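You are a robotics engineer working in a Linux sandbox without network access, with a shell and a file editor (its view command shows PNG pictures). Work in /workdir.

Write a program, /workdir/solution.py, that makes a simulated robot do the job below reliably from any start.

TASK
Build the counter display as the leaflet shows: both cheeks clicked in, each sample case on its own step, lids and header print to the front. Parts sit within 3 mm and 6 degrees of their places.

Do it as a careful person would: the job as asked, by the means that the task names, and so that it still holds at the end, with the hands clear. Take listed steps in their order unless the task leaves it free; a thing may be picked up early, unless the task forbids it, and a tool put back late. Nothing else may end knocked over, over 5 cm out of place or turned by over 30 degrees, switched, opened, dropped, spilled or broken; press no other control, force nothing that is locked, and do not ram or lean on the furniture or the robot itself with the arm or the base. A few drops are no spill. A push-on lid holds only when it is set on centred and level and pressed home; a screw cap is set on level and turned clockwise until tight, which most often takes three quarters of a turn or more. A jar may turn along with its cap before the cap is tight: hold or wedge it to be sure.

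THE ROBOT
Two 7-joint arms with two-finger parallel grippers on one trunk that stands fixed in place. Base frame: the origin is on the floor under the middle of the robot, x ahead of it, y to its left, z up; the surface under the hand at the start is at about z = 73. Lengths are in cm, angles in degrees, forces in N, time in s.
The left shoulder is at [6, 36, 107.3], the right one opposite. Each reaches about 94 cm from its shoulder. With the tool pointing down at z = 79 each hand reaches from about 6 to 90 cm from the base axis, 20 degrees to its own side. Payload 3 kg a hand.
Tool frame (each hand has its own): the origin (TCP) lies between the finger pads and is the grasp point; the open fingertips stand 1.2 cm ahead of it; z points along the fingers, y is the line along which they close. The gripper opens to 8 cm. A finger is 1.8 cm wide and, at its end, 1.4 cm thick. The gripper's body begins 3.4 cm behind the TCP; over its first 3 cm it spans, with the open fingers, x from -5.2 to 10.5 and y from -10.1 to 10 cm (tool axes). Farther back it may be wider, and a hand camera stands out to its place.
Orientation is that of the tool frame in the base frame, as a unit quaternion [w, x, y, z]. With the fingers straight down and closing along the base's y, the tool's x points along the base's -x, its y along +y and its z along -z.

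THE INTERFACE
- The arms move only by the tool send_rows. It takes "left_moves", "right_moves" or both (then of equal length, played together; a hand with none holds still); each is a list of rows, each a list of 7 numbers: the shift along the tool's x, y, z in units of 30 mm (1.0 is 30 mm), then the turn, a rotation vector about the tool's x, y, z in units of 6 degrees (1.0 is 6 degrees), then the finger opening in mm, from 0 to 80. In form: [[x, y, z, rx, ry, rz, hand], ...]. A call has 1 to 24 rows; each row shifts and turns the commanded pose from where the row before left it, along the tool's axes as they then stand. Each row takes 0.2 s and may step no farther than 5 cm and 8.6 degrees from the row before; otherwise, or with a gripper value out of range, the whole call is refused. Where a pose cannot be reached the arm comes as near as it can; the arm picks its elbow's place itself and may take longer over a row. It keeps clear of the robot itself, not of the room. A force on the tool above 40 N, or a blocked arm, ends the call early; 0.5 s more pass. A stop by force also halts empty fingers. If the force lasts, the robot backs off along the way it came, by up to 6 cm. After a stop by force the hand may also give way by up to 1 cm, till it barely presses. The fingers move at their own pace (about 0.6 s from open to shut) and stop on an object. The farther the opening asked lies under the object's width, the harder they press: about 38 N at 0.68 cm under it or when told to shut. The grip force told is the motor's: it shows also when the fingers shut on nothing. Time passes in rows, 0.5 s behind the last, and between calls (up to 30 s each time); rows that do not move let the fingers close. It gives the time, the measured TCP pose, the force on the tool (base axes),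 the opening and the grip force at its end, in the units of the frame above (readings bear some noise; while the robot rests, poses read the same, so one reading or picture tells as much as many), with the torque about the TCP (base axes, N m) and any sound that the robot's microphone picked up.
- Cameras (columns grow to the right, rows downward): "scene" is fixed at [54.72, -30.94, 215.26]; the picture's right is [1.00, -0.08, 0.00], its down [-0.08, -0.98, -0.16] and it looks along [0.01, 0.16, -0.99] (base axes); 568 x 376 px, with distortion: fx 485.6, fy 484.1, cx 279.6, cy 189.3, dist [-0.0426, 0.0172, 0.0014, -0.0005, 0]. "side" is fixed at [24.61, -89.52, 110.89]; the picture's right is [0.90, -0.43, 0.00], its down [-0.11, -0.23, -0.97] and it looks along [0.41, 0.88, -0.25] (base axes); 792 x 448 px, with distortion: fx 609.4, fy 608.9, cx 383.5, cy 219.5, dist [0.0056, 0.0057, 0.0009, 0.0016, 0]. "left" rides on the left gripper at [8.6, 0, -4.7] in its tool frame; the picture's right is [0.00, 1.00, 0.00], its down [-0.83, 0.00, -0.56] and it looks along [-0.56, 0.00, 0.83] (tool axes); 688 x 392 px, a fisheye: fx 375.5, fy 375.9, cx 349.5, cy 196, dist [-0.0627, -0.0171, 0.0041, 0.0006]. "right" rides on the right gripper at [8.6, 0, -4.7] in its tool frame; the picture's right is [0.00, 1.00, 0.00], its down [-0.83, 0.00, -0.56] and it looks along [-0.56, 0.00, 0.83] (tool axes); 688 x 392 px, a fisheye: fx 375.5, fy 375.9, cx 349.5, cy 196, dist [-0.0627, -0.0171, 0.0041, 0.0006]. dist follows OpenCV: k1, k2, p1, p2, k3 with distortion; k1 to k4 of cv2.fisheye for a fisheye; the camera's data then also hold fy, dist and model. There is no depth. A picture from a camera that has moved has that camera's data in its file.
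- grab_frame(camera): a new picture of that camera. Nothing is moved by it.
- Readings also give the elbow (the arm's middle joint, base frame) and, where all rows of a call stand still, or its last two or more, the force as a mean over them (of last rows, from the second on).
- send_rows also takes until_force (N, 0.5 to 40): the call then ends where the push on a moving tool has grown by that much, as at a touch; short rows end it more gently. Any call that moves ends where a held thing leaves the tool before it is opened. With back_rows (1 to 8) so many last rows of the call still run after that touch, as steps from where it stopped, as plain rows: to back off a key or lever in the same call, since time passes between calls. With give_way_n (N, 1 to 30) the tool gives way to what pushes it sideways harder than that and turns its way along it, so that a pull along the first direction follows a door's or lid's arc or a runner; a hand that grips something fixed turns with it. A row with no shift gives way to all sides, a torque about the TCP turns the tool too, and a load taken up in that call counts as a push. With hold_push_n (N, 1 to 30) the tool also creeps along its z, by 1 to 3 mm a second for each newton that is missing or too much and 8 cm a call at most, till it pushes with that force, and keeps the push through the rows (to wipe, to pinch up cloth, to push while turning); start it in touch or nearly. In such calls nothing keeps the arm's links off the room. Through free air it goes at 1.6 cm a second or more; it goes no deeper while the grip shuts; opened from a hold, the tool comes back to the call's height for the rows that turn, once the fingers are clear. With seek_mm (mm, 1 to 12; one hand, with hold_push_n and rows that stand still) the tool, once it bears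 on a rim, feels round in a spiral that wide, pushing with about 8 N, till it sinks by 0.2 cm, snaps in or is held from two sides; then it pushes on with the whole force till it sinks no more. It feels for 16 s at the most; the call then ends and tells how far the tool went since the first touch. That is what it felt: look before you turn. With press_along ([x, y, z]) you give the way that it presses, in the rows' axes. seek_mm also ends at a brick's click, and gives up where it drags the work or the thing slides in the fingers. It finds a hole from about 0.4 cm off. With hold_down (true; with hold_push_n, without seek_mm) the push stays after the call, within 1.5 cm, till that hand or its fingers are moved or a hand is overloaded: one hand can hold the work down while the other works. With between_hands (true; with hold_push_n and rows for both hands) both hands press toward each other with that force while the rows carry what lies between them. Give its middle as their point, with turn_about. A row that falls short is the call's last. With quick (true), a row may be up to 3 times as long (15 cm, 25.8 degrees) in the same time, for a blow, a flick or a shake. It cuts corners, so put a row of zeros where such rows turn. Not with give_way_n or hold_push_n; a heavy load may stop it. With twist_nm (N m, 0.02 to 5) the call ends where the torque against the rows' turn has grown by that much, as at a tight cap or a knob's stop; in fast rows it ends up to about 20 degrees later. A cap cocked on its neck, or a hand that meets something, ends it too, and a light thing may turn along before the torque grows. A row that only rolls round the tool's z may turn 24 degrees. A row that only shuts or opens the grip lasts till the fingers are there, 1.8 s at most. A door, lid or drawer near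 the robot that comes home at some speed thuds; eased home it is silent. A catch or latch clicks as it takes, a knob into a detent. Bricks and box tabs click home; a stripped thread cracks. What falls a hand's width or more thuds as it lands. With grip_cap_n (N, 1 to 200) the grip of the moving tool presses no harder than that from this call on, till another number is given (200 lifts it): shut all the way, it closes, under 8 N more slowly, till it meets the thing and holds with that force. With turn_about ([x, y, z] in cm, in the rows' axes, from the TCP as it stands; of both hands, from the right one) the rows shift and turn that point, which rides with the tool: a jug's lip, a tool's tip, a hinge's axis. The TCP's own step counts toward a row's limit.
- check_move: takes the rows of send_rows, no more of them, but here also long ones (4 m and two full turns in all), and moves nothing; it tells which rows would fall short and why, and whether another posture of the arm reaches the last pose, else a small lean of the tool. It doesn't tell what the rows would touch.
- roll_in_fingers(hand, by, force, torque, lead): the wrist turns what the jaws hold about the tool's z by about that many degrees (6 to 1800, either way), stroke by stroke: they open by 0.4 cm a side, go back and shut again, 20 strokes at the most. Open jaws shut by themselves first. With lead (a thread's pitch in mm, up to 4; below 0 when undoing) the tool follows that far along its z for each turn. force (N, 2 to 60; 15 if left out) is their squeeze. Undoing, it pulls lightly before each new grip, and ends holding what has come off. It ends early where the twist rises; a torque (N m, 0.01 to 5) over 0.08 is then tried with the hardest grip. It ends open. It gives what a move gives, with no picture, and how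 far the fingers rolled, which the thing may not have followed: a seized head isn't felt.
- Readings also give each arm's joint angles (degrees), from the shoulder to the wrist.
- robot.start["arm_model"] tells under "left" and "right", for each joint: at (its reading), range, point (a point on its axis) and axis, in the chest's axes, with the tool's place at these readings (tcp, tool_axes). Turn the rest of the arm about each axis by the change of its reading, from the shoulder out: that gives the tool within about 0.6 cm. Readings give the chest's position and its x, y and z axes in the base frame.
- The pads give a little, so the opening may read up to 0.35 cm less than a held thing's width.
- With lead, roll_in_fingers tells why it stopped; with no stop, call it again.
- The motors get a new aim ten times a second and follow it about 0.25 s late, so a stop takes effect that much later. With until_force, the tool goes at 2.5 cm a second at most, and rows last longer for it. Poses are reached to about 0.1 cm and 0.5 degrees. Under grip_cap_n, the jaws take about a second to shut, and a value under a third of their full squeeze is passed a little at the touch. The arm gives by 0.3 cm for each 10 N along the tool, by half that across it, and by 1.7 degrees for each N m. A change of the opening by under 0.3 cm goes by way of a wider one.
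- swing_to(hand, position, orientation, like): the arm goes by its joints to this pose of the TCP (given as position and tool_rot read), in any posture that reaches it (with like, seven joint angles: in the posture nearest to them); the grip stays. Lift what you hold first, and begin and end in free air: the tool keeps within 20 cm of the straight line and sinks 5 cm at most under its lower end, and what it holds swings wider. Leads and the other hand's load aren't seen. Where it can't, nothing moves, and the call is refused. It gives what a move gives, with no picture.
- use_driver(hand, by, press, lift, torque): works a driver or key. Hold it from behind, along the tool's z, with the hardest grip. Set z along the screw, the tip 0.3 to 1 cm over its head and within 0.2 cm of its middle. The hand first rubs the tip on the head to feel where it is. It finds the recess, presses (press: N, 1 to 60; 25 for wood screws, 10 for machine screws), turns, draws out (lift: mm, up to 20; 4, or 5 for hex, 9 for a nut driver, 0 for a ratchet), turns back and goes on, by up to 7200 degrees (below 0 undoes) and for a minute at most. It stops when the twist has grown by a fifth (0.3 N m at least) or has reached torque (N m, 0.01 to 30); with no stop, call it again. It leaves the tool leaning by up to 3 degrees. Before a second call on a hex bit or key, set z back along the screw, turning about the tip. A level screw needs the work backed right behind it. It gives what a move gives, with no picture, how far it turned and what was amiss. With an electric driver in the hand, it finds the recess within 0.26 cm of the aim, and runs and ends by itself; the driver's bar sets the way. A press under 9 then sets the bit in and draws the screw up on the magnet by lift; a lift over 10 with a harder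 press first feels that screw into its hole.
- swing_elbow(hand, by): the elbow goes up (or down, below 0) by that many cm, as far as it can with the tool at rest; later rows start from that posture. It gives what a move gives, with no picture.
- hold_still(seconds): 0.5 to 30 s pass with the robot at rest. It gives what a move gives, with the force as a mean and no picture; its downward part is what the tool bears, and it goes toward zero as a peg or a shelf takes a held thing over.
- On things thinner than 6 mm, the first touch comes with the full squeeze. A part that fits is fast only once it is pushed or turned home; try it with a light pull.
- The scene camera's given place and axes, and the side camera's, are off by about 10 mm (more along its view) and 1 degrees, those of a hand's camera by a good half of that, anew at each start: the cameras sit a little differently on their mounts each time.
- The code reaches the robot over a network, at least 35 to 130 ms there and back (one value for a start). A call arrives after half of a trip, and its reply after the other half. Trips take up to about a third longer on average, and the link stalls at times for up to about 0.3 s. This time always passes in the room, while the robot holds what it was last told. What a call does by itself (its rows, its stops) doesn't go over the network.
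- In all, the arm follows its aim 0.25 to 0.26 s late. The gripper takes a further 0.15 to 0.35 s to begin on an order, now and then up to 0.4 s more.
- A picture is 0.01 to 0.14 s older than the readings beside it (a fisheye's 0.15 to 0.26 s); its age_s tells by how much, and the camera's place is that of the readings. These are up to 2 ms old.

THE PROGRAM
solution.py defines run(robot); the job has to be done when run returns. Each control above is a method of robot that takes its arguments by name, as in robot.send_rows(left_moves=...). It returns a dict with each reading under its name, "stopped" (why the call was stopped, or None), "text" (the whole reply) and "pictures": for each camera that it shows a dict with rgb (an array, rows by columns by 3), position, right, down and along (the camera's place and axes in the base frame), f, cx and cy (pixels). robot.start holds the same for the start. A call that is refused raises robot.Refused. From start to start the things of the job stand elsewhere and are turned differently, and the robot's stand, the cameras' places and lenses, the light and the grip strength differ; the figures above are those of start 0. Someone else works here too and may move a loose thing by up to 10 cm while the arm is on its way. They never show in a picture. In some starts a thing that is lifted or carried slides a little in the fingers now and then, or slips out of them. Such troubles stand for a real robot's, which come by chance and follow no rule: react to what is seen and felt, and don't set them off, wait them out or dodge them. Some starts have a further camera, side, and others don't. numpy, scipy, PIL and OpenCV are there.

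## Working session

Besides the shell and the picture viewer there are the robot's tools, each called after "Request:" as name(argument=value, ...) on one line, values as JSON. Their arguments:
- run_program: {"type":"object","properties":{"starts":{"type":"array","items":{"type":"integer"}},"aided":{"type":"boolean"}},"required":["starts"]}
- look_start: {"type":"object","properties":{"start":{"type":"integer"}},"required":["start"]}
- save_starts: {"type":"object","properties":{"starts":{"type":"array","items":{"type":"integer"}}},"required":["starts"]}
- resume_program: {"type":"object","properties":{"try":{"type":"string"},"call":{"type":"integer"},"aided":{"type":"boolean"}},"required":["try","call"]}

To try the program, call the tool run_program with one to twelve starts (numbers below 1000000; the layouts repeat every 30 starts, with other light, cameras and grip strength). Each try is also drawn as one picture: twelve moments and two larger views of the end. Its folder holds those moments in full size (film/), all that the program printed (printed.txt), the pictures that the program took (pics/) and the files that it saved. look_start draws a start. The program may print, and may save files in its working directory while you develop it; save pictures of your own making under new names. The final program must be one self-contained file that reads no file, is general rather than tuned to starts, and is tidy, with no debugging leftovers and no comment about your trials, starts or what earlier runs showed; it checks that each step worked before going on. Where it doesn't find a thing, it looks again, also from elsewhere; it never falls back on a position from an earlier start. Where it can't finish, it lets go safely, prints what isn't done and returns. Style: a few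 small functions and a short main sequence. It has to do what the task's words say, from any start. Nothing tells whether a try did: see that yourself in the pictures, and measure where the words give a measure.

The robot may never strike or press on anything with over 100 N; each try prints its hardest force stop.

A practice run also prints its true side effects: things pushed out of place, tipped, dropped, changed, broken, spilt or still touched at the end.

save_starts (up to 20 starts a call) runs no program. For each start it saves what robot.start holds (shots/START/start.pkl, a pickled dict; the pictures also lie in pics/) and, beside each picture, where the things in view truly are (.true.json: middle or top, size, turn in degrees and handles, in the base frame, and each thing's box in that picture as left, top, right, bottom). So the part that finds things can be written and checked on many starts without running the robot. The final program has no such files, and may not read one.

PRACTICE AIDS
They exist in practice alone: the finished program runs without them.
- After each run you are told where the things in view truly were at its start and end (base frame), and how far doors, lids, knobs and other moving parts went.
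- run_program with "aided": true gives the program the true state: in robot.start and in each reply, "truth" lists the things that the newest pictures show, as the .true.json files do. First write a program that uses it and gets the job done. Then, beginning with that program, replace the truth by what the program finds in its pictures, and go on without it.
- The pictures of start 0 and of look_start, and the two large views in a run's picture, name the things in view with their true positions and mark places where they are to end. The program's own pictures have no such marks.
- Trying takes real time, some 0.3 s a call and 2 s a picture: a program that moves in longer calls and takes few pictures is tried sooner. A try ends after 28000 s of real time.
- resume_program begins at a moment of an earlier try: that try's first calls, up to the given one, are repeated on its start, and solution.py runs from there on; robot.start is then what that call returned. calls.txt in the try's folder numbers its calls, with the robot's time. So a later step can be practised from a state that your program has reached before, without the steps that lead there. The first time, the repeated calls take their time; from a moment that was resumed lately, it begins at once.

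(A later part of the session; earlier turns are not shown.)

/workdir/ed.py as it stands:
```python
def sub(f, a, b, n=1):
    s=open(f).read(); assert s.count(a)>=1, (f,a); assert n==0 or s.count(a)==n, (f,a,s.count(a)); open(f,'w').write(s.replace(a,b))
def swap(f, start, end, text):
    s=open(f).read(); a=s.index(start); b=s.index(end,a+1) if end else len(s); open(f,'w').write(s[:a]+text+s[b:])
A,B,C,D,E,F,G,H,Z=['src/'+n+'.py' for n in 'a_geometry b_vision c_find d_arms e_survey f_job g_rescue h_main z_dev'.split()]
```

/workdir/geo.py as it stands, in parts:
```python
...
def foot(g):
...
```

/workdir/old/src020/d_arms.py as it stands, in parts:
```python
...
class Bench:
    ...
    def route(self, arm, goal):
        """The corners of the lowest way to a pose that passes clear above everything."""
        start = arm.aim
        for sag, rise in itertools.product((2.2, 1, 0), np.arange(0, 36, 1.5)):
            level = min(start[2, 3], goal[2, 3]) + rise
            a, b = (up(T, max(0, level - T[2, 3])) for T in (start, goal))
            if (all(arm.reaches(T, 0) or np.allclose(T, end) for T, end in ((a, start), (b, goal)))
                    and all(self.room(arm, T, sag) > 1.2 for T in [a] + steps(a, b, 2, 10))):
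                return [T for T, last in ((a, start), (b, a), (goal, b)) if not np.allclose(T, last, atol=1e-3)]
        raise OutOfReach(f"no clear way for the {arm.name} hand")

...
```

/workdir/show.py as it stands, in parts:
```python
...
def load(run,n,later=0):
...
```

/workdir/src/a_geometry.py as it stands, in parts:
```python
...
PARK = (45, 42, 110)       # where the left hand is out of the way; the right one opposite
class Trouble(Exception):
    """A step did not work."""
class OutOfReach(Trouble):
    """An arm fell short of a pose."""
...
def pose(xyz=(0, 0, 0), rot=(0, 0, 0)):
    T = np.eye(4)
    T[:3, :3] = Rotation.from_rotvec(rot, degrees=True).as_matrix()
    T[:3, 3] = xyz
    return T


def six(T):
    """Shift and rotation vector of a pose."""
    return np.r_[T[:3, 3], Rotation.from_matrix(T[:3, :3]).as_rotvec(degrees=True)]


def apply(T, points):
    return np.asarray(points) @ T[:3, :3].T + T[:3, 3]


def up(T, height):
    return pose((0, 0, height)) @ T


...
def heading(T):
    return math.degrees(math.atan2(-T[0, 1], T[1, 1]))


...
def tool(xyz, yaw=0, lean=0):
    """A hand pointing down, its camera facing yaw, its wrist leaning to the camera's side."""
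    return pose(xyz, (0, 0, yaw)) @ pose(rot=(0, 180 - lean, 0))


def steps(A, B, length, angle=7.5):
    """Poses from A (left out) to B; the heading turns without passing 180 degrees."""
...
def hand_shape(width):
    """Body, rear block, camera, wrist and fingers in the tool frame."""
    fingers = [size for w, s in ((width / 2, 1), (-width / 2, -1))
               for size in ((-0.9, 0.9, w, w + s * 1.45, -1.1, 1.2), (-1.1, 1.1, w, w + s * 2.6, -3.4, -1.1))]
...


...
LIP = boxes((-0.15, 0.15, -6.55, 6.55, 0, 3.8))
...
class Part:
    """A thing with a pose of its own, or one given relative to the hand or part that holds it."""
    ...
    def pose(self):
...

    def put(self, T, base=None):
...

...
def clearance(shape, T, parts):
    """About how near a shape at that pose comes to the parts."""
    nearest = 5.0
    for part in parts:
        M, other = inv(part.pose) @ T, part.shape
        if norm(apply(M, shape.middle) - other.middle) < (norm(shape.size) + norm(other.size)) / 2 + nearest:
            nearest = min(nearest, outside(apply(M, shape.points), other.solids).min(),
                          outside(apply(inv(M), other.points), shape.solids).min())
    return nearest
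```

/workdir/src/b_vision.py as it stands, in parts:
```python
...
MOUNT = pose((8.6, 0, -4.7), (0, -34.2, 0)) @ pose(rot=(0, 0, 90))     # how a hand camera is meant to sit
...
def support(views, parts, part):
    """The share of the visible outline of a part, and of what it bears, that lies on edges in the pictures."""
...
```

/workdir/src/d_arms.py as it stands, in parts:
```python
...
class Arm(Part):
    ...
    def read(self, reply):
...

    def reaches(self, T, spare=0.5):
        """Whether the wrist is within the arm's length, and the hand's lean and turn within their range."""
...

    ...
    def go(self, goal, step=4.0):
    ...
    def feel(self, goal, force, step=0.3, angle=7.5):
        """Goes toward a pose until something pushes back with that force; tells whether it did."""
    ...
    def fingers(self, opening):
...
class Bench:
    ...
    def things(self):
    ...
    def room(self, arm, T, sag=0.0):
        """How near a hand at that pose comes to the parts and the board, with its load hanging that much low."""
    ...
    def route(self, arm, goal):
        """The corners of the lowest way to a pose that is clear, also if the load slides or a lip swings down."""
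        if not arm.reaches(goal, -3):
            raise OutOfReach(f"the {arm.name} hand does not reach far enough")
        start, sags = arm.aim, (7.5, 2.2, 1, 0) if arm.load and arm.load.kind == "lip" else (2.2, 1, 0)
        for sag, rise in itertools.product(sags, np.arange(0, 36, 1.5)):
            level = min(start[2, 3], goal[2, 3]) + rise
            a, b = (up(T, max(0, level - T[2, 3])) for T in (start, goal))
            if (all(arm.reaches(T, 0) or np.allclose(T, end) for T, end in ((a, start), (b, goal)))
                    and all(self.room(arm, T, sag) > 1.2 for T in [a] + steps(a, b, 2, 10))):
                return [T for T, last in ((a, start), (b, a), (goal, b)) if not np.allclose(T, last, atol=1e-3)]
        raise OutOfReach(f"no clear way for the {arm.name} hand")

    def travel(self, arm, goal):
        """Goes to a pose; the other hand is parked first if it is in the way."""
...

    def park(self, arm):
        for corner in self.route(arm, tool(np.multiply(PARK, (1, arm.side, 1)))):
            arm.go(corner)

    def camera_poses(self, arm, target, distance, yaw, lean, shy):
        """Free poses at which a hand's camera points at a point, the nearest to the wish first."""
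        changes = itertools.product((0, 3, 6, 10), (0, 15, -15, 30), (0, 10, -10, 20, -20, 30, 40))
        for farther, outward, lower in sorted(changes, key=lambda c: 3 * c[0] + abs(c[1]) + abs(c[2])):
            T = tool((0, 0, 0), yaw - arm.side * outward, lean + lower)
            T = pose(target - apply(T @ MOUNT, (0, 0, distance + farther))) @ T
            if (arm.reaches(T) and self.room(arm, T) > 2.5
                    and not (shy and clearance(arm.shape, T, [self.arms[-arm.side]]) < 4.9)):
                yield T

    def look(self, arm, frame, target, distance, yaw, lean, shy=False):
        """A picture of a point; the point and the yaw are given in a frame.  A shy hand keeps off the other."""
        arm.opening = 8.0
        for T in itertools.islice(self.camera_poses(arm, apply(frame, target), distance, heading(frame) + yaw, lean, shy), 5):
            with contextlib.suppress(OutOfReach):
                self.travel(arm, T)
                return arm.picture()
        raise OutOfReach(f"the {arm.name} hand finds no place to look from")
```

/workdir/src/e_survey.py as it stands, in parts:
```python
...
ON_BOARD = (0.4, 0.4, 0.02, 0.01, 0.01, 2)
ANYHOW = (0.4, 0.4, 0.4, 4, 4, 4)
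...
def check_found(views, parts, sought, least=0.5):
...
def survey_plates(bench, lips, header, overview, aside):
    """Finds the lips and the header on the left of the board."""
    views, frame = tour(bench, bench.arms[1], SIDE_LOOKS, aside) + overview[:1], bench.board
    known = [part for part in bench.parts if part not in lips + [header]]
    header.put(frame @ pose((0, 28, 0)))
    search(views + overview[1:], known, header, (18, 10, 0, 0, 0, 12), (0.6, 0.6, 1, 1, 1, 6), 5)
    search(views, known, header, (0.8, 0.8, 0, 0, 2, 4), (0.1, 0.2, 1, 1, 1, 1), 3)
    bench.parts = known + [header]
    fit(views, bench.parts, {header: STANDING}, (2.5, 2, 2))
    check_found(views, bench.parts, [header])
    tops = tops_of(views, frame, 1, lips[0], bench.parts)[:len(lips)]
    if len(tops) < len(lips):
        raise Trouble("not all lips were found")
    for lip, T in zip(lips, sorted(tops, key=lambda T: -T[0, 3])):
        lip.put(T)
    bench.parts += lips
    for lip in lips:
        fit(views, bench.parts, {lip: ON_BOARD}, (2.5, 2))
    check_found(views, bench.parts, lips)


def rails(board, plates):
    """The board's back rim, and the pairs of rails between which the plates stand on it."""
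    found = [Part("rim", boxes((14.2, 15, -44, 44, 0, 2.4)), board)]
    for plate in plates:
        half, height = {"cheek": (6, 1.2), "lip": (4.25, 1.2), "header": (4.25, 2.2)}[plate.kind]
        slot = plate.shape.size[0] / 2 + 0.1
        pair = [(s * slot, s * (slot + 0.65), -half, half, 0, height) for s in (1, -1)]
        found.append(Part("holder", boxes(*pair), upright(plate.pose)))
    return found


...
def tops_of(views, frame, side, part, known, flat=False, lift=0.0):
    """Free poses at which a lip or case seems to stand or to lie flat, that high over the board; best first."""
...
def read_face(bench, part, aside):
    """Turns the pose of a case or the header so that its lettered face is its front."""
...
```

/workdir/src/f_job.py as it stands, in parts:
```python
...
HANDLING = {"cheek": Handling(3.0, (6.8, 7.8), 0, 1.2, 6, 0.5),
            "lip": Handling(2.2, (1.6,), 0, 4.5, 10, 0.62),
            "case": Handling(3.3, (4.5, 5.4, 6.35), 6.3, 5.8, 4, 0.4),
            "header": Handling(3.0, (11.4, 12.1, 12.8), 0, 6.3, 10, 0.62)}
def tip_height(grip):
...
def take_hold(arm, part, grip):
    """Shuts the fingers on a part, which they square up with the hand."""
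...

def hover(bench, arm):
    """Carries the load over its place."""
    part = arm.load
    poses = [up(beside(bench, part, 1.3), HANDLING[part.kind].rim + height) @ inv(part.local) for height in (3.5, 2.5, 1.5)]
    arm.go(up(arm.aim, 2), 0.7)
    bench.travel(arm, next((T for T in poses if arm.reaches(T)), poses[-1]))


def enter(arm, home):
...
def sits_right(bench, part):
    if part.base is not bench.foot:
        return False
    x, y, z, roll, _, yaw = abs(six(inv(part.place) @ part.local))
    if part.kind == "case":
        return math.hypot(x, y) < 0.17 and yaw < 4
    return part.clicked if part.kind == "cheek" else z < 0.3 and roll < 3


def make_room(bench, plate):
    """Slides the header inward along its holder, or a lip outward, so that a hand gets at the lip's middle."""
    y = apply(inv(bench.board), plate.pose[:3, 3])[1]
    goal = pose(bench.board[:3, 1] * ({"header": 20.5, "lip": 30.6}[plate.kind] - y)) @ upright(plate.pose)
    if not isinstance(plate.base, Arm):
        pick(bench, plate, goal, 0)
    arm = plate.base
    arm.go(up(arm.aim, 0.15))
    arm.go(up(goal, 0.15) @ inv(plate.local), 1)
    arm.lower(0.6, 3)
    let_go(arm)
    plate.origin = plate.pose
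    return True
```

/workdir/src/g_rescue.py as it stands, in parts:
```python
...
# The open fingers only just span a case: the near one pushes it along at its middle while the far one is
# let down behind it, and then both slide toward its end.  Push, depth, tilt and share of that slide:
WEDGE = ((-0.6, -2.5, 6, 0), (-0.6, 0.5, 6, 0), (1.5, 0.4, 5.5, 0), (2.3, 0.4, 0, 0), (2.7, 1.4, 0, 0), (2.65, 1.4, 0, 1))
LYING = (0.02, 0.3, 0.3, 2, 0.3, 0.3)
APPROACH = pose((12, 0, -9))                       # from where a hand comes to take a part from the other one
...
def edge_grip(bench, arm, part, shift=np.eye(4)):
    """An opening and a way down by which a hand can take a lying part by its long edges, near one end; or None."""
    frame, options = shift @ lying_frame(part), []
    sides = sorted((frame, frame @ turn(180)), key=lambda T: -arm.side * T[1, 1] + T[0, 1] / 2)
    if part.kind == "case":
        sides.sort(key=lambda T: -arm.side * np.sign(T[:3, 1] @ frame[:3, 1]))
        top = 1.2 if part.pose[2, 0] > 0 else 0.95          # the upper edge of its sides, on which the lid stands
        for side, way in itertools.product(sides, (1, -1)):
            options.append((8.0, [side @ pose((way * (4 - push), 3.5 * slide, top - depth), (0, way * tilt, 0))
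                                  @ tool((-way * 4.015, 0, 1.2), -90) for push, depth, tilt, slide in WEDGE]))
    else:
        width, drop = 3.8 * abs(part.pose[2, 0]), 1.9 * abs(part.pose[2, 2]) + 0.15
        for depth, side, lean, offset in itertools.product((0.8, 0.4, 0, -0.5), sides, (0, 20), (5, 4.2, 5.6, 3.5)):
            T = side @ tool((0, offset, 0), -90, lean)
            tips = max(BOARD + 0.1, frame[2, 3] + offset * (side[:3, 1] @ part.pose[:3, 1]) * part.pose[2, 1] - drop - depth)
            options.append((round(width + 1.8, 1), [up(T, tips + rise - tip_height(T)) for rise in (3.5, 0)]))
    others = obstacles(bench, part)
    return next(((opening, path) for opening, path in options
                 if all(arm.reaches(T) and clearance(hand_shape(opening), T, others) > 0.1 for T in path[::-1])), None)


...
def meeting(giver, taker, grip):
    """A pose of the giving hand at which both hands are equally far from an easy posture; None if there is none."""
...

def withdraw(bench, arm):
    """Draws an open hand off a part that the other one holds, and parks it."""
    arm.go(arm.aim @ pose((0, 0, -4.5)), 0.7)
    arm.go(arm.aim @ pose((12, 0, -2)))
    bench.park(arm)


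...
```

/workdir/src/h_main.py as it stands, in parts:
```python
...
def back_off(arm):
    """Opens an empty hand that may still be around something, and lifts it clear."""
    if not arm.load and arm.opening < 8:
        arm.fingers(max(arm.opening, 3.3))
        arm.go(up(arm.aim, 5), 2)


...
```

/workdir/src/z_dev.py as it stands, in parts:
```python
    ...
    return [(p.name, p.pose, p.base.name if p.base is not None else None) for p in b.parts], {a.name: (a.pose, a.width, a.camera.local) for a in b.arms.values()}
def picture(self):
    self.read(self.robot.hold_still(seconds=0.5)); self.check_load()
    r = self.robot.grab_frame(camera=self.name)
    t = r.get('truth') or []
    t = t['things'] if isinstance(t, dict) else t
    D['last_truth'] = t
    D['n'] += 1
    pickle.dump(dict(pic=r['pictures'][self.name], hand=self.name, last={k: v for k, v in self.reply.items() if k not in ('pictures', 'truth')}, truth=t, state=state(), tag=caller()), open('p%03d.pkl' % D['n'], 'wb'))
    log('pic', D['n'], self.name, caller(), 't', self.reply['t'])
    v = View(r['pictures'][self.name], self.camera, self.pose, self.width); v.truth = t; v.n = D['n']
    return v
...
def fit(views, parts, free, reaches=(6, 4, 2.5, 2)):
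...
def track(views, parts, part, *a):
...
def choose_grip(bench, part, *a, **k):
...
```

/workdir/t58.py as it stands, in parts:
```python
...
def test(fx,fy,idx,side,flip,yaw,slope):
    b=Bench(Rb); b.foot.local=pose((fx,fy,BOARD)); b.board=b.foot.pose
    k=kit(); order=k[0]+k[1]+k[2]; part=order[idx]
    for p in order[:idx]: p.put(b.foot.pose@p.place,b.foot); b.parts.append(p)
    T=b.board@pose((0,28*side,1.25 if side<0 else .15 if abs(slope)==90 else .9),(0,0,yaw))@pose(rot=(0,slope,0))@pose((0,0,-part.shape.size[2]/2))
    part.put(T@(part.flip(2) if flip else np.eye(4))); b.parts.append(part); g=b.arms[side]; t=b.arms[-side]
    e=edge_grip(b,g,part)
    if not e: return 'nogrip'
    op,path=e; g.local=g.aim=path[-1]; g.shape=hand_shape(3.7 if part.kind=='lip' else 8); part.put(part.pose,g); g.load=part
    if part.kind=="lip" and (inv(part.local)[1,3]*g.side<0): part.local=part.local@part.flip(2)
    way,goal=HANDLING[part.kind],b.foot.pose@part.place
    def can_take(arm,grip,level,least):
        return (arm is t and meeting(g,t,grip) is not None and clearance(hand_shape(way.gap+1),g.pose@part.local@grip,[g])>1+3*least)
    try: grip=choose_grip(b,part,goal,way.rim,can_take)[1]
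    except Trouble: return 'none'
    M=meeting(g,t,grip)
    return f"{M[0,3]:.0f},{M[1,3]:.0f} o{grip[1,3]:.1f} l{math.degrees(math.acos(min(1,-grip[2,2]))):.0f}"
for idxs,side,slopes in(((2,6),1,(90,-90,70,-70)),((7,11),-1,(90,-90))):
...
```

```bash
cd /workdir; cat > e3.py <<'E'
from ed import *
# survey: the five best supported candidates
swap(E,'    tops = tops_of(views, frame, 1, lips[0]','def rails(','''    seen = [Part(lips[0].name, LIP, T) for T in tops_of(views, frame, 1, lips[0], bench.parts)]
    if len(seen) < len(lips):
        raise Trouble("not all lips were found")
    for lip in seen:
        fit(views, bench.parts + seen, {lip: ON_BOARD}, (2.5, 2))
    best = sorted(seen, key=lambda lip: -support(views, bench.parts + seen, lip))[:len(lips)]
    for lip, found in zip(lips, sorted(best, key=lambda lip: -lip.pose[0, 3])):
        lip.put(found.pose)
    bench.parts += lips
    check_found(views, bench.parts, lips)


''')
# looks, routes, parking
swap(D,'    def park(self, arm):',None,'''    def park(self, arm):
        goal = tool(np.multiply(PARK, (1, arm.side, 1)))
        for corner in self.route(arm, goal):
            try:
                arm.go(corner)
            except OutOfReach:
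                return arm.swing(goal)

    def camera_poses(self, arm, target, distance, yaw, lean):
        """Free poses at which a hand's camera points at a point, the nearest to the wish first."""
        changes = itertools.product((0, 3, 6, 10), (0, 15, -15, 30), (0, 10, -10, 20, -20, 30, 40))
        for farther, outward, lower in sorted(changes, key=lambda c: 3 * c[0] + abs(c[1]) + abs(c[2])):
            T = tool((0, 0, 0), yaw - arm.side * outward, lean + lower)
            T = pose(target - apply(T @ MOUNT, (0, 0, distance + farther))) @ T
            if arm.reaches(T) and self.room(arm, T) > 2.5:
                yield T

    def look(self, arm, frame, target, distance, yaw, lean, shy=False):
        """A picture of a point; the point and the yaw are given in a frame.  A shy hand keeps off the other."""
        arm.opening, misses = 8.0, 0
        for T in self.camera_poses(arm, apply(frame, target), distance, heading(frame) + yaw, lean):
            if misses < 5 and not (shy and clearance(arm.shape, T, [self.arms[-arm.side]]) < 4.9 + 1.5 * misses):
                try:
                    self.travel(arm, T)
                    return arm.picture()
                except OutOfReach:
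                    misses += 1
        raise OutOfReach(f"the {arm.name} hand finds no place to look from")
''')
sub(A,'    nearest = 5.0\n','    nearest = 12.0\n')
sub(D,'''    def picture(self):''','''    def swing(self, goal):
        """Goes to a pose by its joints, into the posture of the start; this frees a wrist that is at its stops."""
        x, y, z, w = Rotation.from_matrix(goal[:3, :3]).as_quat().tolist()
        self.read(self.robot.swing_to(hand=self.name, position=goal[:3, 3].tolist(), orientation=[w, x, y, z],
                                      like=self.robot.start[f"{self.name}_joint angles"]))
        self.aim = self.pose

    def picture(self):''')
sub(D,'that is clear, also if the load slides or a lip swings down.','that is clear, if it can be so also for a load that slides.')
sub(D,'''        start, sags = arm.aim, (7.5, 2.2, 1, 0) if arm.load and arm.load.kind == "lip" else (2.2, 1, 0)
        for sag, rise in itertools.product(sags, ''','''        start = arm.aim
        for sag, rise in itertools.product((2.2, 1, 0), ''')
sub(H,'''        arm.go(up(arm.aim, 5), 2)
''','''        with contextlib.suppress(OutOfReach):
            arm.go(up(arm.aim, 5), 2)
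''')
# carrying
sub(F,'''def hover(bench, arm):''','''def leave_row(bench, arm):
    """Takes a case sideways out of the row, so that it is not raised high between those that stand loose there."""
    x, y, z = apply(inv(bench.board), arm.load.pose[:3, 3])
    if abs(y) > 17 and z < 3:
        goal = pose(bench.board[:3, :3] @ (max(0, -4 - x), 15.5 * np.sign(y) - y, 3.5 - z)) @ arm.aim
        path = [up(T, goal[2, 3] - T[2, 3]) for T in steps(arm.aim, goal, 2)]
        for T in list(itertools.takewhile(lambda T: arm.reaches(T) and bench.room(arm, T) > 1, path))[-1:]:
            arm.go(T)


def hover(bench, arm):''')
sub(F,'''    arm.go(up(arm.aim, 2), 0.7)
    bench.travel(arm, next(''','''    arm.go(up(arm.aim, 2), 0.7)
    if part.kind == "case":
        leave_row(bench, arm)
    bench.travel(arm, next(''')
swap(F,'    x, y, z, roll, _, yaw = abs(','def make_room','''    x, y, z, roll, _, yaw = six(inv(part.place) @ part.local)
    if part.kind == "case":
        return math.hypot(x, y) < 0.14 and abs(yaw) < 4
    return part.clicked if part.kind == "cheek" else -0.6 < z < 0.3 and abs(roll) < 3


''')
sub(F,'"header": 20.5,','"header": 20,')
sub(F,'''    plate.origin = plate.pose
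    return True
''','''    plate.origin = plate.pose
    if plate.kind == "header":
        read_face(bench, plate, 0)
    return True
''')
# rescue
sub(G,'''# let down behind it, and then both slide toward its end.  Push, depth, tilt and share of that slide:
WEDGE = ((-0.6, -2.5, 6, 0), (-0.6, 0.5, 6, 0), (1.5, 0.4, 5.5, 0), (2.3, 0.4, 0, 0), (2.7, 1.4, 0, 0), (2.65, 1.4, 0, 1))''','''# let down behind it.  Push, depth and tilt on that way:
WEDGE = ((-0.6, -2.5, 6), (-0.6, 0.5, 6), (1.5, 0.4, 5.5), (2.3, 0.4, 0), (2.7, 1.4, 0))''')
sub(G,'3.5 * slide, top','0, top'); sub(G,'for push, depth, tilt, slide in WEDGE','for push, depth, tilt in WEDGE')
sub(G,'by its long edges, near one end; or None','by its long edges; or None')
swap(G,'def withdraw(',None,'''def taking_grip(bench, giver, taker):
    """A grip on the giver's load that keeps the hands well apart and will do at the load's place."""
    part, way = giver.load, HANDLING[giver.load.kind]

    def can_take(arm, grip, *_):
        return (arm is taker and meeting(giver, taker, grip) is not None
                and clearance(hand_shape(way.gap + 1), part.pose @ grip, [giver]) > apart)

    for apart in (1.5, 1, 0.5):
        with contextlib.suppress(Trouble):
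            return choose_grip(bench, part, bench.foot.pose @ part.place, way.rim, can_take)[1]
    raise Trouble(f"the other hand cannot take over the {part.name}")


def withdraw(bench, arm, start):
    """Draws an open hand off a part that the other one holds, and parks it."""
    if norm((arm.aim - start)[:3, 3]) < 6:
        arm.go(start @ pose((0, 0, -4.5)), 0.7)
    arm.go(start @ APPROACH)
    bench.park(arm)


def hand_over(bench, giver):
    """Passes a part that is held by its long edges to the other hand, which takes it by its top."""
    part, taker, way = giver.load, bench.arms[-giver.side], HANDLING[giver.load.kind]
    giver.go(up(giver.aim, 2), 0.7)
    grip = taking_grip(bench, giver, taker)
    bench.park(taker)
    bench.travel(giver, meeting(giver, taker, grip))
    taker.opening, views = way.gap + 1, [giver.picture()]
    bench.travel(taker, part.pose @ grip @ APPROACH)
    try:
        for _ in range(2):
            views.append(taker.picture())
            if track(views, bench.things(), part, ANYHOW, (1.5, 1.5, 0.3, 0, 12, 12), (0.15, 0.3, 0.3, 1, 3, 2), 3) < 0.5:
                raise Trouble(f"the {part.name} cannot be made out in the fingers")
            grip = taking_grip(bench, giver, taker)
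            taker.go(part.pose @ up(grip, way.tips[-1] + 3.5 - tip_height(grip)), 2)
        if taker.feel(part.pose @ grip, 4, 0.5):
            raise Trouble(f"the fingers met something at the {part.name}")
        take_hold(taker, part, grip)
    except Trouble:
        taker.fingers(way.gap + 1)
        withdraw(bench, taker, part.pose @ grip)
        raise
    giver.load, part.origin = None, bench.board @ pose((-10.5, 15.5 * taker.side, 0))
    giver.fingers(min(8.0, giver.width + 1))
    withdraw(bench, giver, giver.aim)
''')
E
python e3.py; sed -i '/def can_take/,/except Trouble: return/c\    try: grip=taking_grip(b,g,t)\n    except Trouble: return "none"' t58.py; sed -i 's/return f"{M\[0,3\]:.0f},{M\[1,3\]:.0f} o{grip\[1,3\]:.1f}/return f"c{clearance(hand_shape(way.gap+1),part.pose@grip,[g]):.1f} t{tip_height(grip):.1f} o{grip[1,3]:.1f}/' t58.py; time python t58.py
```

```text
1 90 0 ['c2.0 t1.6 o-3.5 l0', 'c2.0 t1.6 o-3.5 l0', 'c2.0 t1.6 o-3.5 l0', 'c2.0 t1.6 o-3.5 l0', 'c2.0 t1.6 o-3.5 l0', 'c2.0 t1.6 o-3.5 l0']
1 -90 0 ['c2.0 t1.6 o-3.5 l0', 'c2.0 t1.6 o-3.5 l0', 'c2.0 t1.6 o-3.5 l0', 'c2.0 t1.6 o-3.5 l0', 'c2.0 t1.6 o-3.5 l0', 'c2.0 t1.6 o-3.5 l0']
1 70 0 ['c1.2 t1.6 o-3.5 l0', 'c1.2 t1.6 o-3.5 l0', 'c1.2 t1.6 o-3.5 l0', 'c1.6 t1.6 o-3.5 l10', 'c1.6 t1.6 o-3.5 l10', 'c1.6 t1.6 o-3.5 l10']
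1 -70 0 ['c1.2 t1.6 o-3.5 l0', 'c1.2 t1.6 o-3.5 l0', 'c1.2 t1.6 o-3.5 l0', 'c1.6 t1.6 o-3.5 l10', 'c1.6 t1.6 o-3.5 l10', 'c1.6 t1.6 o-3.5 l10']
-1 90 0 ['c0.6 t6.3 o5.4 l20', 'c0.6 t6.3 o5.4 l20', 'c0.6 t6.3 o5.4 l20', 'c1.1 t6.3 o5.4 l80', 'c1.1 t6.3 o5.4 l80', 'c1.1 t6.3 o5.4 l80']
-1 90 1 ['c1.7 t4.5 o5.4 l10', 'c1.7 t4.5 o5.4 l10', 'c1.7 t4.5 o5.4 l10', 'c1.7 t4.5 o5.4 l10', 'c1.6 t4.5 o5.4 l45', 'c1.7 t4.5 o5.4 l10']
-1 -90 0 ['c1.7 t4.5 o5.4 l10', 'c1.7 t4.5 o5.4 l10', 'c1.7 t4.5 o5.4 l10', 'c1.7 t4.5 o5.4 l10', 'c1.6 t4.5 o5.4 l45', 'c1.7 t4.5 o5.4 l10']
-1 -90 1 ['c0.6 t6.3 o5.4 l20', 'c0.6 t6.3 o5.4 l20', 'c0.6 t6.3 o5.4 l20', 'c1.1 t6.3 o5.4 l80', 'c1.1 t6.3 o5.4 l80', 'c1.1 t6.3 o5.4 l80']
real	1m46.967s
user	1m42.763s
sys	0m0.281s
```

```bash
cd /workdir && ls && wc -l src/*.py && cat build.sh stage.sh x3.py
```

```text
P4.pkl
build.sh
cal006.pkl
cal43.pkl
cal45.pkl
dev.py
e1.py
e2.py
e3.py
ed.py
ep.py
exp1.py
exp2.py
f.sh
faces.pkl
faces2.pkl
geo.py
h1.py
lg.sh
lib0.py
lv.py
main.py
mont.py
old
pics
runs
shots
show.py
solution.py
src
stage.sh
start0
t1.py
t10.py
t11.py
t12.py
t13.py
t14.py
t15.py
t16.py
t17.py
t18.py
t19.py
t2.py
t20.py
t21.py
t22.py
t23.py
t24.py
t25.py
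t26.py
t27.py
t28.py
t29.py
t3.py
t30.py
t31.py
t32.py
t33.py
t34.py
t35.py
t36.py
t37.py
t38.py
t39.py
t4.py
t40.py
t41.py
t42.py
t43.py
t44.py
t45.py
t46.py
t47.py
t48.py
t49.py
t5.py
t50.py
t51.py
t52.py
t53.py
t54.py
t55.py
t56.py
t57.py
t58.py
t59.py
t6.py
t7.py
t8.py
t9.py
tdev.py
v
vd.py
vis.py
x1.py
x2.py
x3.py
  231 src/a_geometry.py
  214 src/b_vision.py
   73 src/c_find.py
  170 src/d_arms.py
  218 src/e_survey.py
  258 src/f_job.py
  205 src/g_rescue.py
  130 src/h_main.py
  101 src/z_dev.py
 1600 total
cd /workdir
if [ "$1" = final ]; then cat src/[a-y]_*.py > solution.py; else cat src/[a-z]_*.py > solution.py; fi
python -m pyflakes solution.py 2>/dev/null; python -c "import ast;ast.parse(open('solution.py').read())"; wc -l solution.py
cd /workdir; cat src/[a-z]_*.py x3.py > solution.py; echo "$1" >> solution.py; python -m pyflakes solution.py 2>/dev/null; python -c "import ast;ast.parse(open('solution.py').read())"

# staged drops
_hover = hover
def hover(bench, arm):
    part = arm.load
    rng = D.setdefault('rng', np.random.default_rng(int(abs(arm.robot.start['right_position'][0] * 100 + arm.robot.start['left_position'][1] * 1000)) + SEED))
    if not getattr(part, 'staged', 0):
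        part.staged = 1
        if rng.random() < CHANCE.get(part.kind, 0):
            arm.go(up(arm.aim, rng.uniform(4, 7)), 2)
            T = pose((rng.uniform(-1.5, 1.5), rng.uniform(-4, 3), 0)) @ arm.aim @ pose(rot=(rng.choice((-1, 1)) * rng.uniform(*TILT), 0, rng.uniform(-10, 10)))
            while bench.room(arm, T) < 0.3 and T[2, 3] < 105: T = up(T, 0.5)
            arm.go(T, 2); log('STAGED', part.name, six(inv(bench.board) @ part.pose))
            arm.fingers(5); arm.go(up(arm.aim, 8)); arm.fingers(0)
    _hover(bench, arm)
PATIENCE = 2
```

```bash
cd /workdir && cat src/a_geometry.py src/d_arms.py
```

```text
"""Builds the counter display: two cheeks, five lips, five sample cases, the header card.

Lengths are in cm, angles in degrees, poses are 4x4 matrices.  Every part has its origin in the
middle of its bottom face, z up and x through its thickness; the foot's x points to the back of the
display.  Parts are found by fitting their outlines to the pictures of the hand cameras.  One hand
carries a part, and the other hand's camera checks how it lies in the fingers before it goes in.
"""
import collections
import contextlib
import functools
import itertools
import math

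import cv2
import numpy as np
from numpy.linalg import inv, norm
from scipy.optimize import least_squares
from scipy.spatial import ConvexHull
from scipy.spatial.transform import Rotation


BOARD = 74.2               # height of the kit board on the table
PARK = (45, 42, 110)       # where the left hand is out of the way; the right one opposite


class Trouble(Exception):
    """A step did not work."""


class OutOfReach(Trouble):
    """An arm fell short of a pose."""


# ---------------------------------------------------------------- poses

def pose(xyz=(0, 0, 0), rot=(0, 0, 0)):
    T = np.eye(4)
    T[:3, :3] = Rotation.from_rotvec(rot, degrees=True).as_matrix()
    T[:3, 3] = xyz
    return T


def six(T):
    """Shift and rotation vector of a pose."""
    return np.r_[T[:3, 3], Rotation.from_matrix(T[:3, :3]).as_rotvec(degrees=True)]


def apply(T, points):
    return np.asarray(points) @ T[:3, :3].T + T[:3, 3]


def up(T, height):
    return pose((0, 0, height)) @ T


def turn(yaw):
    return pose(rot=(0, 0, yaw))


def heading(T):
    return math.degrees(math.atan2(-T[0, 1], T[1, 1]))


def upright(T):
    return pose(T[:3, 3], (0, 0, heading(T)))


def tool(xyz, yaw=0, lean=0):
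    """A hand pointing down, its camera facing yaw, its wrist leaning to the camera's side."""
    return pose(xyz, (0, 0, yaw)) @ pose(rot=(0, 180 - lean, 0))


def steps(A, B, length, angle=7.5):
    """Poses from A (left out) to B; the heading turns without passing 180 degrees."""
    yaw = heading(B) - heading(A)
    rest = six(inv(A) @ turn(-yaw) @ B)[3:]
    shift = B[:3, 3] - A[:3, 3]
    count = max(1, math.ceil(norm(shift) / length), math.ceil((abs(yaw) + norm(rest)) / angle))
    return [pose(A[:3, 3] + shift * s, (0, 0, yaw * s)) @ pose(-A[:3, 3]) @ A @ pose(rot=rest * s)
            for s in np.arange(1, count + 1) / count]


# ---------------------------------------------------------------- shapes

def prism(profile, x0, x1):
    """Bounding planes of a convex, counter-clockwise (y, z) profile drawn out along x."""
    a = np.array(profile, float)
    side = np.roll(a, -1, 0) - a
    ny, nz = (np.c_[side[:, 1], -side[:, 0]] / norm(side, axis=1)[:, None]).T
    return np.vstack([np.c_[0 * ny, ny, nz, ny * a[:, 0] + nz * a[:, 1]],
                      [1, 0, 0, max(x0, x1)], [-1, 0, 0, -min(x0, x1)]])


def rims(profile, x0, x1):
    """The edges of such a prism."""
    edges = []
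    for a, b in zip(profile, profile[1:] + profile[:1]):
        edges += [((x0, *a), (x1, *a))] + [((x, *a), (x, *b)) for x in (x0, x1)]
    return edges


def rectangle(y0, y1, z0, z1):
    return [(min(y0, y1), z0), (max(y0, y1), z0), (max(y0, y1), z1), (min(y0, y1), z1)]


def box(x0, x1, *rest):
    return prism(rectangle(*rest), x0, x1)


class Shape:
    """Convex solids, and points with directions along the edges that show in pictures."""

    def __init__(self, solids, edges, gap=0.4, creased=False):
        self.solids, self.creased = np.array(solids), creased
        points, ways = [], []
        for a, b in np.array(edges, float):
            length = norm(b - a)
            marks = np.linspace(0.3, length - 0.3, int((length - 0.6) / gap) + 2) if length > 0.9 else [length / 2]
            points += [a + (b - a) * m / length for m in marks]
            ways += [(b - a) / length] * len(marks)
        self.points, self.ways = np.array(points), np.array(ways)
        low, high = np.min(edges, (0, 1)), np.max(edges, (0, 1))
        self.middle, self.size = (low + high) / 2, high - low

    def showing(self, eye):
        """Which edge points stand out, seen from the eye: the silhouette, or all that face the eye."""
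        shown = ~hidden(eye, self.points, self.solids)
        return shown if self.creased else shown & ~hidden(2 * self.points - eye, self.points, self.solids)


def boxes(*sizes, gap=0.4):
    edges = [edge for size in sizes for edge in rims(rectangle(*size[2:]), *size[:2])]
    return Shape([box(*size) for size in sizes], edges, gap)


def cheek_shape(side):
    """A cheek, its y toward the front of the display; the lips' rails are on its inner face."""
    rails = [box(-side * 0.4, -side * 0.8, y - 0.5, y + 0.5, 6.3 - y / 2, 9.3 - y / 2) for y in range(10, -10, -4)]
    rails.append(box(-side * 0.4, -side * 0.8, -10.5, -9.5, 9.3, 14.8))
    profile = [(-10.63, 0), (10.63, 0), (10.63, 5.57), (-10.63, 15.8)]
    return Shape([prism(profile, -0.4, 0.4), *rails], rims(profile, -0.4, 0.4), creased=True)


def case_shape():
    """A case with cut corners and a bevelled lid; without bottom edges, for which the lid's frame would be taken."""
    rings = [[(x, side * y, z) for side in (1, -1) for y, z in ((half, low), (half, top - cut), (half - cut, top))[::side]]
             for x, half, low, top, cut in ((1.25, 6.17, 0, 7.99, 0.25), (-0.95, 6.17, 0, 7.99, 0.25), (-1.22, 5.72, 0.45, 7.54, 0.08))]
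    planes = np.unique(ConvexHull(np.vstack(rings)).equations.round(6), axis=0) * (1, 1, 1, -1)
    return Shape([planes], [edge for ring in rings for edge in zip(ring, ring[1:])] + list(zip(*rings[:2]))[1:-1])


def foot_shape():
    xs, zs = (-10.6, -6.6, -2.6, 1.4, 5.4, 10.6), (1.8, 3.8, 5.8, 7.8, 9.8)
    solids = [box(-11.6, 11.6, -8.8, 8.8, 0, 0.6)] + [box(x, 10.6, -6.55, 6.55, 0, z) for x, z in zip(xs, zs)]
    edges = [((x, -6.55, z), (x, 6.55, z)) for i, z in enumerate(zs) for x in xs[i:i + 2]][1:]
    for s in (1, -1):
        solids += [box(-11.6, 11.6, s * 7.65, s * 8.8, 0, 1.8), box(s * 10.78, s * 11.6, -8.8, 8.8, 0, 1.8)]
        edges += [((s * 11.58, -8.8, 1.8), (s * 11.58, 8.8, 1.8)), ((-11.6, s * 8.8, 1.8), (11.6, s * 8.8, 1.8)),
                  ((-10.78, s * 7.65, 1.8), (10.78, s * 7.65, 1.8))]
        edges += [((xs[i], s * 6.55, z), (xs[i + 1], s * 6.55, z)) for i, z in enumerate(zs)]
        edges += [((x, s * 6.55, z - 2), (x, s * 6.55, z)) for x, z in zip(xs[1:], zs[1:])]
    return Shape(solids, edges, creased=True)


@functools.lru_cache(None)
def hand_shape(width):
    """Body, rear block, camera, wrist and fingers in the tool frame."""
    fingers = [size for w, s in ((width / 2, 1), (-width / 2, -1))
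               for size in ((-0.9, 0.9, w, w + s * 1.45, -1.1, 1.2), (-1.1, 1.1, w, w + s * 2.6, -3.4, -1.1))]
    return boxes((-2.1, 2.1, -10.2, 10.2, -10.8, -3.4), (-5.2, -2.1, -1.7, 1.7, -8, -4.4),
                 (2.1, 10.8, -1.5, 1.5, -8, -4.9), (-4.4, 4.4, -4.4, 4.4, -26, -10.8), *fingers, gap=1.2)


@functools.lru_cache(None)
def pad_shape(width):
    """The border between a finger and its black pad, and the pad's end, on the camera's side."""
    corners = [[(0.9, s * (width / 2 + y), z) for y, z in ((0.92, -0.62), (0.92, 0.88), (-0.05, 0.88))] for s in (1, -1)]
    return Shape([], [edge for line in corners for edge in zip(line, line[1:])], 0.1)


FOOT = foot_shape()
LIP = boxes((-0.15, 0.15, -6.55, 6.55, 0, 3.8))
CASE = case_shape()
HEADER = boxes((-0.15, 0.15, -6.55, 6.55, 0, 15.2))


class Part:
    """A thing with a pose of its own, or one given relative to the hand or part that holds it."""

    def __init__(self, name, shape, local=np.eye(4), place=None):
        self.name, self.shape, self.local, self.kind = name, shape, local, name.split()[-1]
        self.place, self.origin = place, None          # where it belongs on the foot; where it last stood
        self.base, self.camera, self.clicked = None, None, False

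    @property
    def pose(self):
        return self.local if self.base is None else self.base.pose @ self.local

    def put(self, T, base=None):
        self.base, self.local = base, T if base is None else inv(base.pose) @ T

    def flip(self, axis):
        """Half a turn about the part's own x, y or z, which leaves a box where it is."""
        middle = np.array((0, 0, self.shape.size[2] / 2))
        return pose(middle, 180 * np.eye(3)[axis]) @ pose(-middle)


def hidden(eye, points, solids):
    """Which points lie behind one of the solids, seen from the eye."""
    way = eye - points
    start = points + way * (0.06 / norm(way, axis=1))[:, None]
    room = solids[:, :, 3:] - 0.002 - solids[:, :, :3] @ start.T
    rate = solids[:, :, :3] @ way.T
    t = room / np.where(abs(rate) < 1e-9, 1e-9, rate)
    return (np.where(rate <= -1e-9, t, 0).max(1).clip(0) < np.where(rate > -1e-9, t, 1).min(1).clip(None, 1)).any(0)


def outside(points, solids):
    """About how far each point lies outside the solids; below 0 inside."""
    return (solids[:, :, :3] @ points.T - solids[:, :, 3:]).max(1).min(0)


def clearance(shape, T, parts):
    """About how near a shape at that pose comes to the parts."""
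    nearest = 12.0
    for part in parts:
        M, other = inv(part.pose) @ T, part.shape
        if norm(apply(M, shape.middle) - other.middle) < (norm(shape.size) + norm(other.size)) / 2 + nearest:
            nearest = min(nearest, outside(apply(M, shape.points), other.solids).min(),
                          outside(apply(inv(M), other.points), shape.solids).min())
    return nearest


# ---------------------------------------------------------------- arms

class Arm(Part):
    """A hand: its measured pose, the pose that it is told to hold, its camera and its load."""

    def __init__(self, robot, name, side):
        super().__init__(name, None)
        self.robot, self.side, self.camera = robot, side, Camera()
        self.load, self.snaps = None, 0
        self.read(robot.start)
        self.aim, self.opening = self.pose, 8.0

    def read(self, reply):
        w, x, y, z = reply[f"{self.name}_tool_rot"]
        self.local = pose(reply[f"{self.name}_position"], Rotation.from_quat((x, y, z, w)).as_rotvec(degrees=True))
        self.width = reply[f"{self.name}_width"]
        self.shape = hand_shape(round(self.width, 1))
        self.reply = reply
        self.snaps += "snap" in reply["text"]

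    def reaches(self, T, spare=0.5):
        """Whether the wrist is within the arm's length, and the hand's lean and turn within their range."""
        wrist = T[:3, 3] - 20.7 * T[:3, 2] - (6, 36 * self.side, 107.3)
        along = wrist @ T[:3, 2]
        return (T[2, 2] < 0.1 and norm(wrist) > 28 and math.hypot(along, norm(wrist - along * T[:3, 2]) - 8.8) < 71.9 - spare
                and -125 < -self.side * heading(T) < 170)

    def send(self, poses, **options):
        """Plays the poses as rows.  Returns why the robot stopped early, or None."""
        for first in range(0, len(poses), 24):
            rows = []
            for T in poses[first:first + 24]:
                rows.append([*map(float, six(inv(self.aim) @ T) / (3, 3, 3, 6, 6, 6)), 10.0 * self.opening])
                self.aim = T
            self.read(self.robot.send_rows(**{f"{self.name}_moves": rows}, **options))
            stopped = self.reply["stopped"] or ("out of reach" if "out of reach" in self.reply["text"] else None)
            # Rows are relative, so an aim drawn toward the reading makes the next move take out the miss.
            miss = six(inv(self.aim) @ self.pose) * (1 if stopped else 0.6)
            self.aim = self.aim @ pose(miss[:3], miss[3:])
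            self.check_load()
            if stopped:
                return stopped
        return None

    def check_load(self):
        if self.load and self.width < 0.4 * self.load.shape.size[0]:
            part, self.load = self.load, None
            part.put(part.pose)
            raise Trouble(f"the {part.name} slipped out of the {self.name} hand")

    def go(self, goal, step=4.0):
        stopped = self.send(steps(self.aim, goal, step))
        if stopped == "out of reach" and norm(goal[:3, 3] - self.pose[:3, 3]) > 0.3:
            stopped = self.send(steps(self.aim, goal, step))
        if stopped == "out of reach" and norm(goal[:3, 3] - self.pose[:3, 3]) > 3:
            raise OutOfReach(f"the {self.name} hand does not reach far enough")
        if stopped and stopped != "out of reach":
            raise Trouble(f"the {self.name} hand was stopped: {stopped}")

    def settle(self, goal):
        """Comes down onto a pose in short moves, each of which takes out some of the last one's miss."""
        for height in (0.6, 0.3, 0):
            self.go(up(goal, height), 2.0)

    def feel(self, goal, force, step=0.3, angle=7.5):
        """Goes toward a pose until something pushes back with that force; tells whether it did."""
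        stopped = self.send(steps(self.aim, goal, step, angle), until_force=force)
        if stopped and "as was asked" not in stopped:
            raise Trouble(f"the {self.name} hand was stopped: {stopped}")
        return bool(stopped)

    def lower(self, depth, force, step=0.3):
        return self.feel(up(self.aim, -depth), force, step)

    def fingers(self, opening):
        self.opening = opening
        self.send([self.aim] * 4)

    def raise_elbow(self):
        """Brings up an elbow that has drifted sideways, toward the end of the shoulder's range."""
        if abs(self.reply[f"{self.name}_joint angles"][0]) > 50:
            self.read(self.robot.swing_elbow(hand=self.name, by=30))
            self.aim = self.pose

    def swing(self, goal):
        """Goes to a pose by its joints, into the posture of the start; this frees a wrist that is at its stops."""
        x, y, z, w = Rotation.from_matrix(goal[:3, :3]).as_quat().tolist()
        self.read(self.robot.swing_to(hand=self.name, position=goal[:3, 3].tolist(), orientation=[w, x, y, z],
                                      like=self.robot.start[f"{self.name}_joint angles"]))
        self.aim = self.pose

    def picture(self):
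        self.read(self.robot.hold_still(seconds=0.5))
        self.check_load()
        return View(self.robot.grab_frame(camera=self.name)["pictures"][self.name], self.camera, self.pose, self.width)


class Bench:
    """The two arms and all that is known to stand on the kit board."""

    def __init__(self, robot):
        self.arms = {side: Arm(robot, name, side) for name, side in (("left", 1), ("right", -1))}
        self.foot = Part("foot", FOOT, pose((62, 0, BOARD)))
        self.parts, self.board, self.rails = [self.foot], self.foot.pose, []

    def things(self):
        return self.parts + list(self.arms.values())

    def room(self, arm, T, sag=0.0):
        """How near a hand at that pose comes to the parts and the board, with its load hanging that much low."""
        others, bodies = [part for part in self.parts if part is not arm.load], [(arm.shape, T)]
        if arm.load:
            bodies.append((arm.load.shape, up(T @ arm.load.local, -sag)))
        return min(min(clearance(shape, at, others), apply(at, shape.points)[:, 2].min() - BOARD - 1)
                   for shape, at in bodies)

    def route(self, arm, goal):
        """The corners of the lowest way to a pose that is clear, if it can be so also for a load that slides."""
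        if not arm.reaches(goal, -3):
            raise OutOfReach(f"the {arm.name} hand does not reach far enough")
        start = arm.aim
        for sag, rise in itertools.product((2.2, 1, 0), np.arange(0, 36, 1.5)):
            level = min(start[2, 3], goal[2, 3]) + rise
            a, b = (up(T, max(0, level - T[2, 3])) for T in (start, goal))
            if (all(arm.reaches(T, 0) or np.allclose(T, end) for T, end in ((a, start), (b, goal)))
                    and all(self.room(arm, T, sag) > 1.2 for T in [a] + steps(a, b, 2, 10))):
                return [T for T, last in ((a, start), (b, a), (goal, b)) if not np.allclose(T, last, atol=1e-3)]
        raise OutOfReach(f"no clear way for the {arm.name} hand")

    def travel(self, arm, goal):
        """Goes to a pose; the other hand is parked first if it is in the way."""
        if not arm.load:
            arm.raise_elbow()
        route, other = self.route(arm, goal), self.arms[-arm.side]
        passed = [T for a, b in zip([arm.aim] + route, route) for T in steps(a, b, 3, 15)]
        if other.aim[1, 3] * other.side < PARK[1] - 1 and any(clearance(arm.shape, T, [other]) < 4.5 for T in passed):
            self.park(other)
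        for corner in route:
            arm.go(corner)

    def park(self, arm):
        goal = tool(np.multiply(PARK, (1, arm.side, 1)))
        for corner in self.route(arm, goal):
            try:
                arm.go(corner)
            except OutOfReach:
                return arm.swing(goal)

    def camera_poses(self, arm, target, distance, yaw, lean):
        """Free poses at which a hand's camera points at a point, the nearest to the wish first."""
        changes = itertools.product((0, 3, 6, 10), (0, 15, -15, 30), (0, 10, -10, 20, -20, 30, 40))
        for farther, outward, lower in sorted(changes, key=lambda c: 3 * c[0] + abs(c[1]) + abs(c[2])):
            T = tool((0, 0, 0), yaw - arm.side * outward, lean + lower)
            T = pose(target - apply(T @ MOUNT, (0, 0, distance + farther))) @ T
            if arm.reaches(T) and self.room(arm, T) > 2.5:
                yield T

    def look(self, arm, frame, target, distance, yaw, lean, shy=False):
        """A picture of a point; the point and the yaw are given in a frame.  A shy hand keeps off the other."""
        arm.opening, misses = 8.0, 0
        for T in self.camera_poses(arm, apply(frame, target), distance, heading(frame) + yaw, lean):
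            if misses < 5 and not (shy and clearance(arm.shape, T, [self.arms[-arm.side]]) < 4.9 + 1.5 * misses):
                try:
                    self.travel(arm, T)
                    return arm.picture()
                except OutOfReach:
                    misses += 1
        raise OutOfReach(f"the {arm.name} hand finds no place to look from")
```

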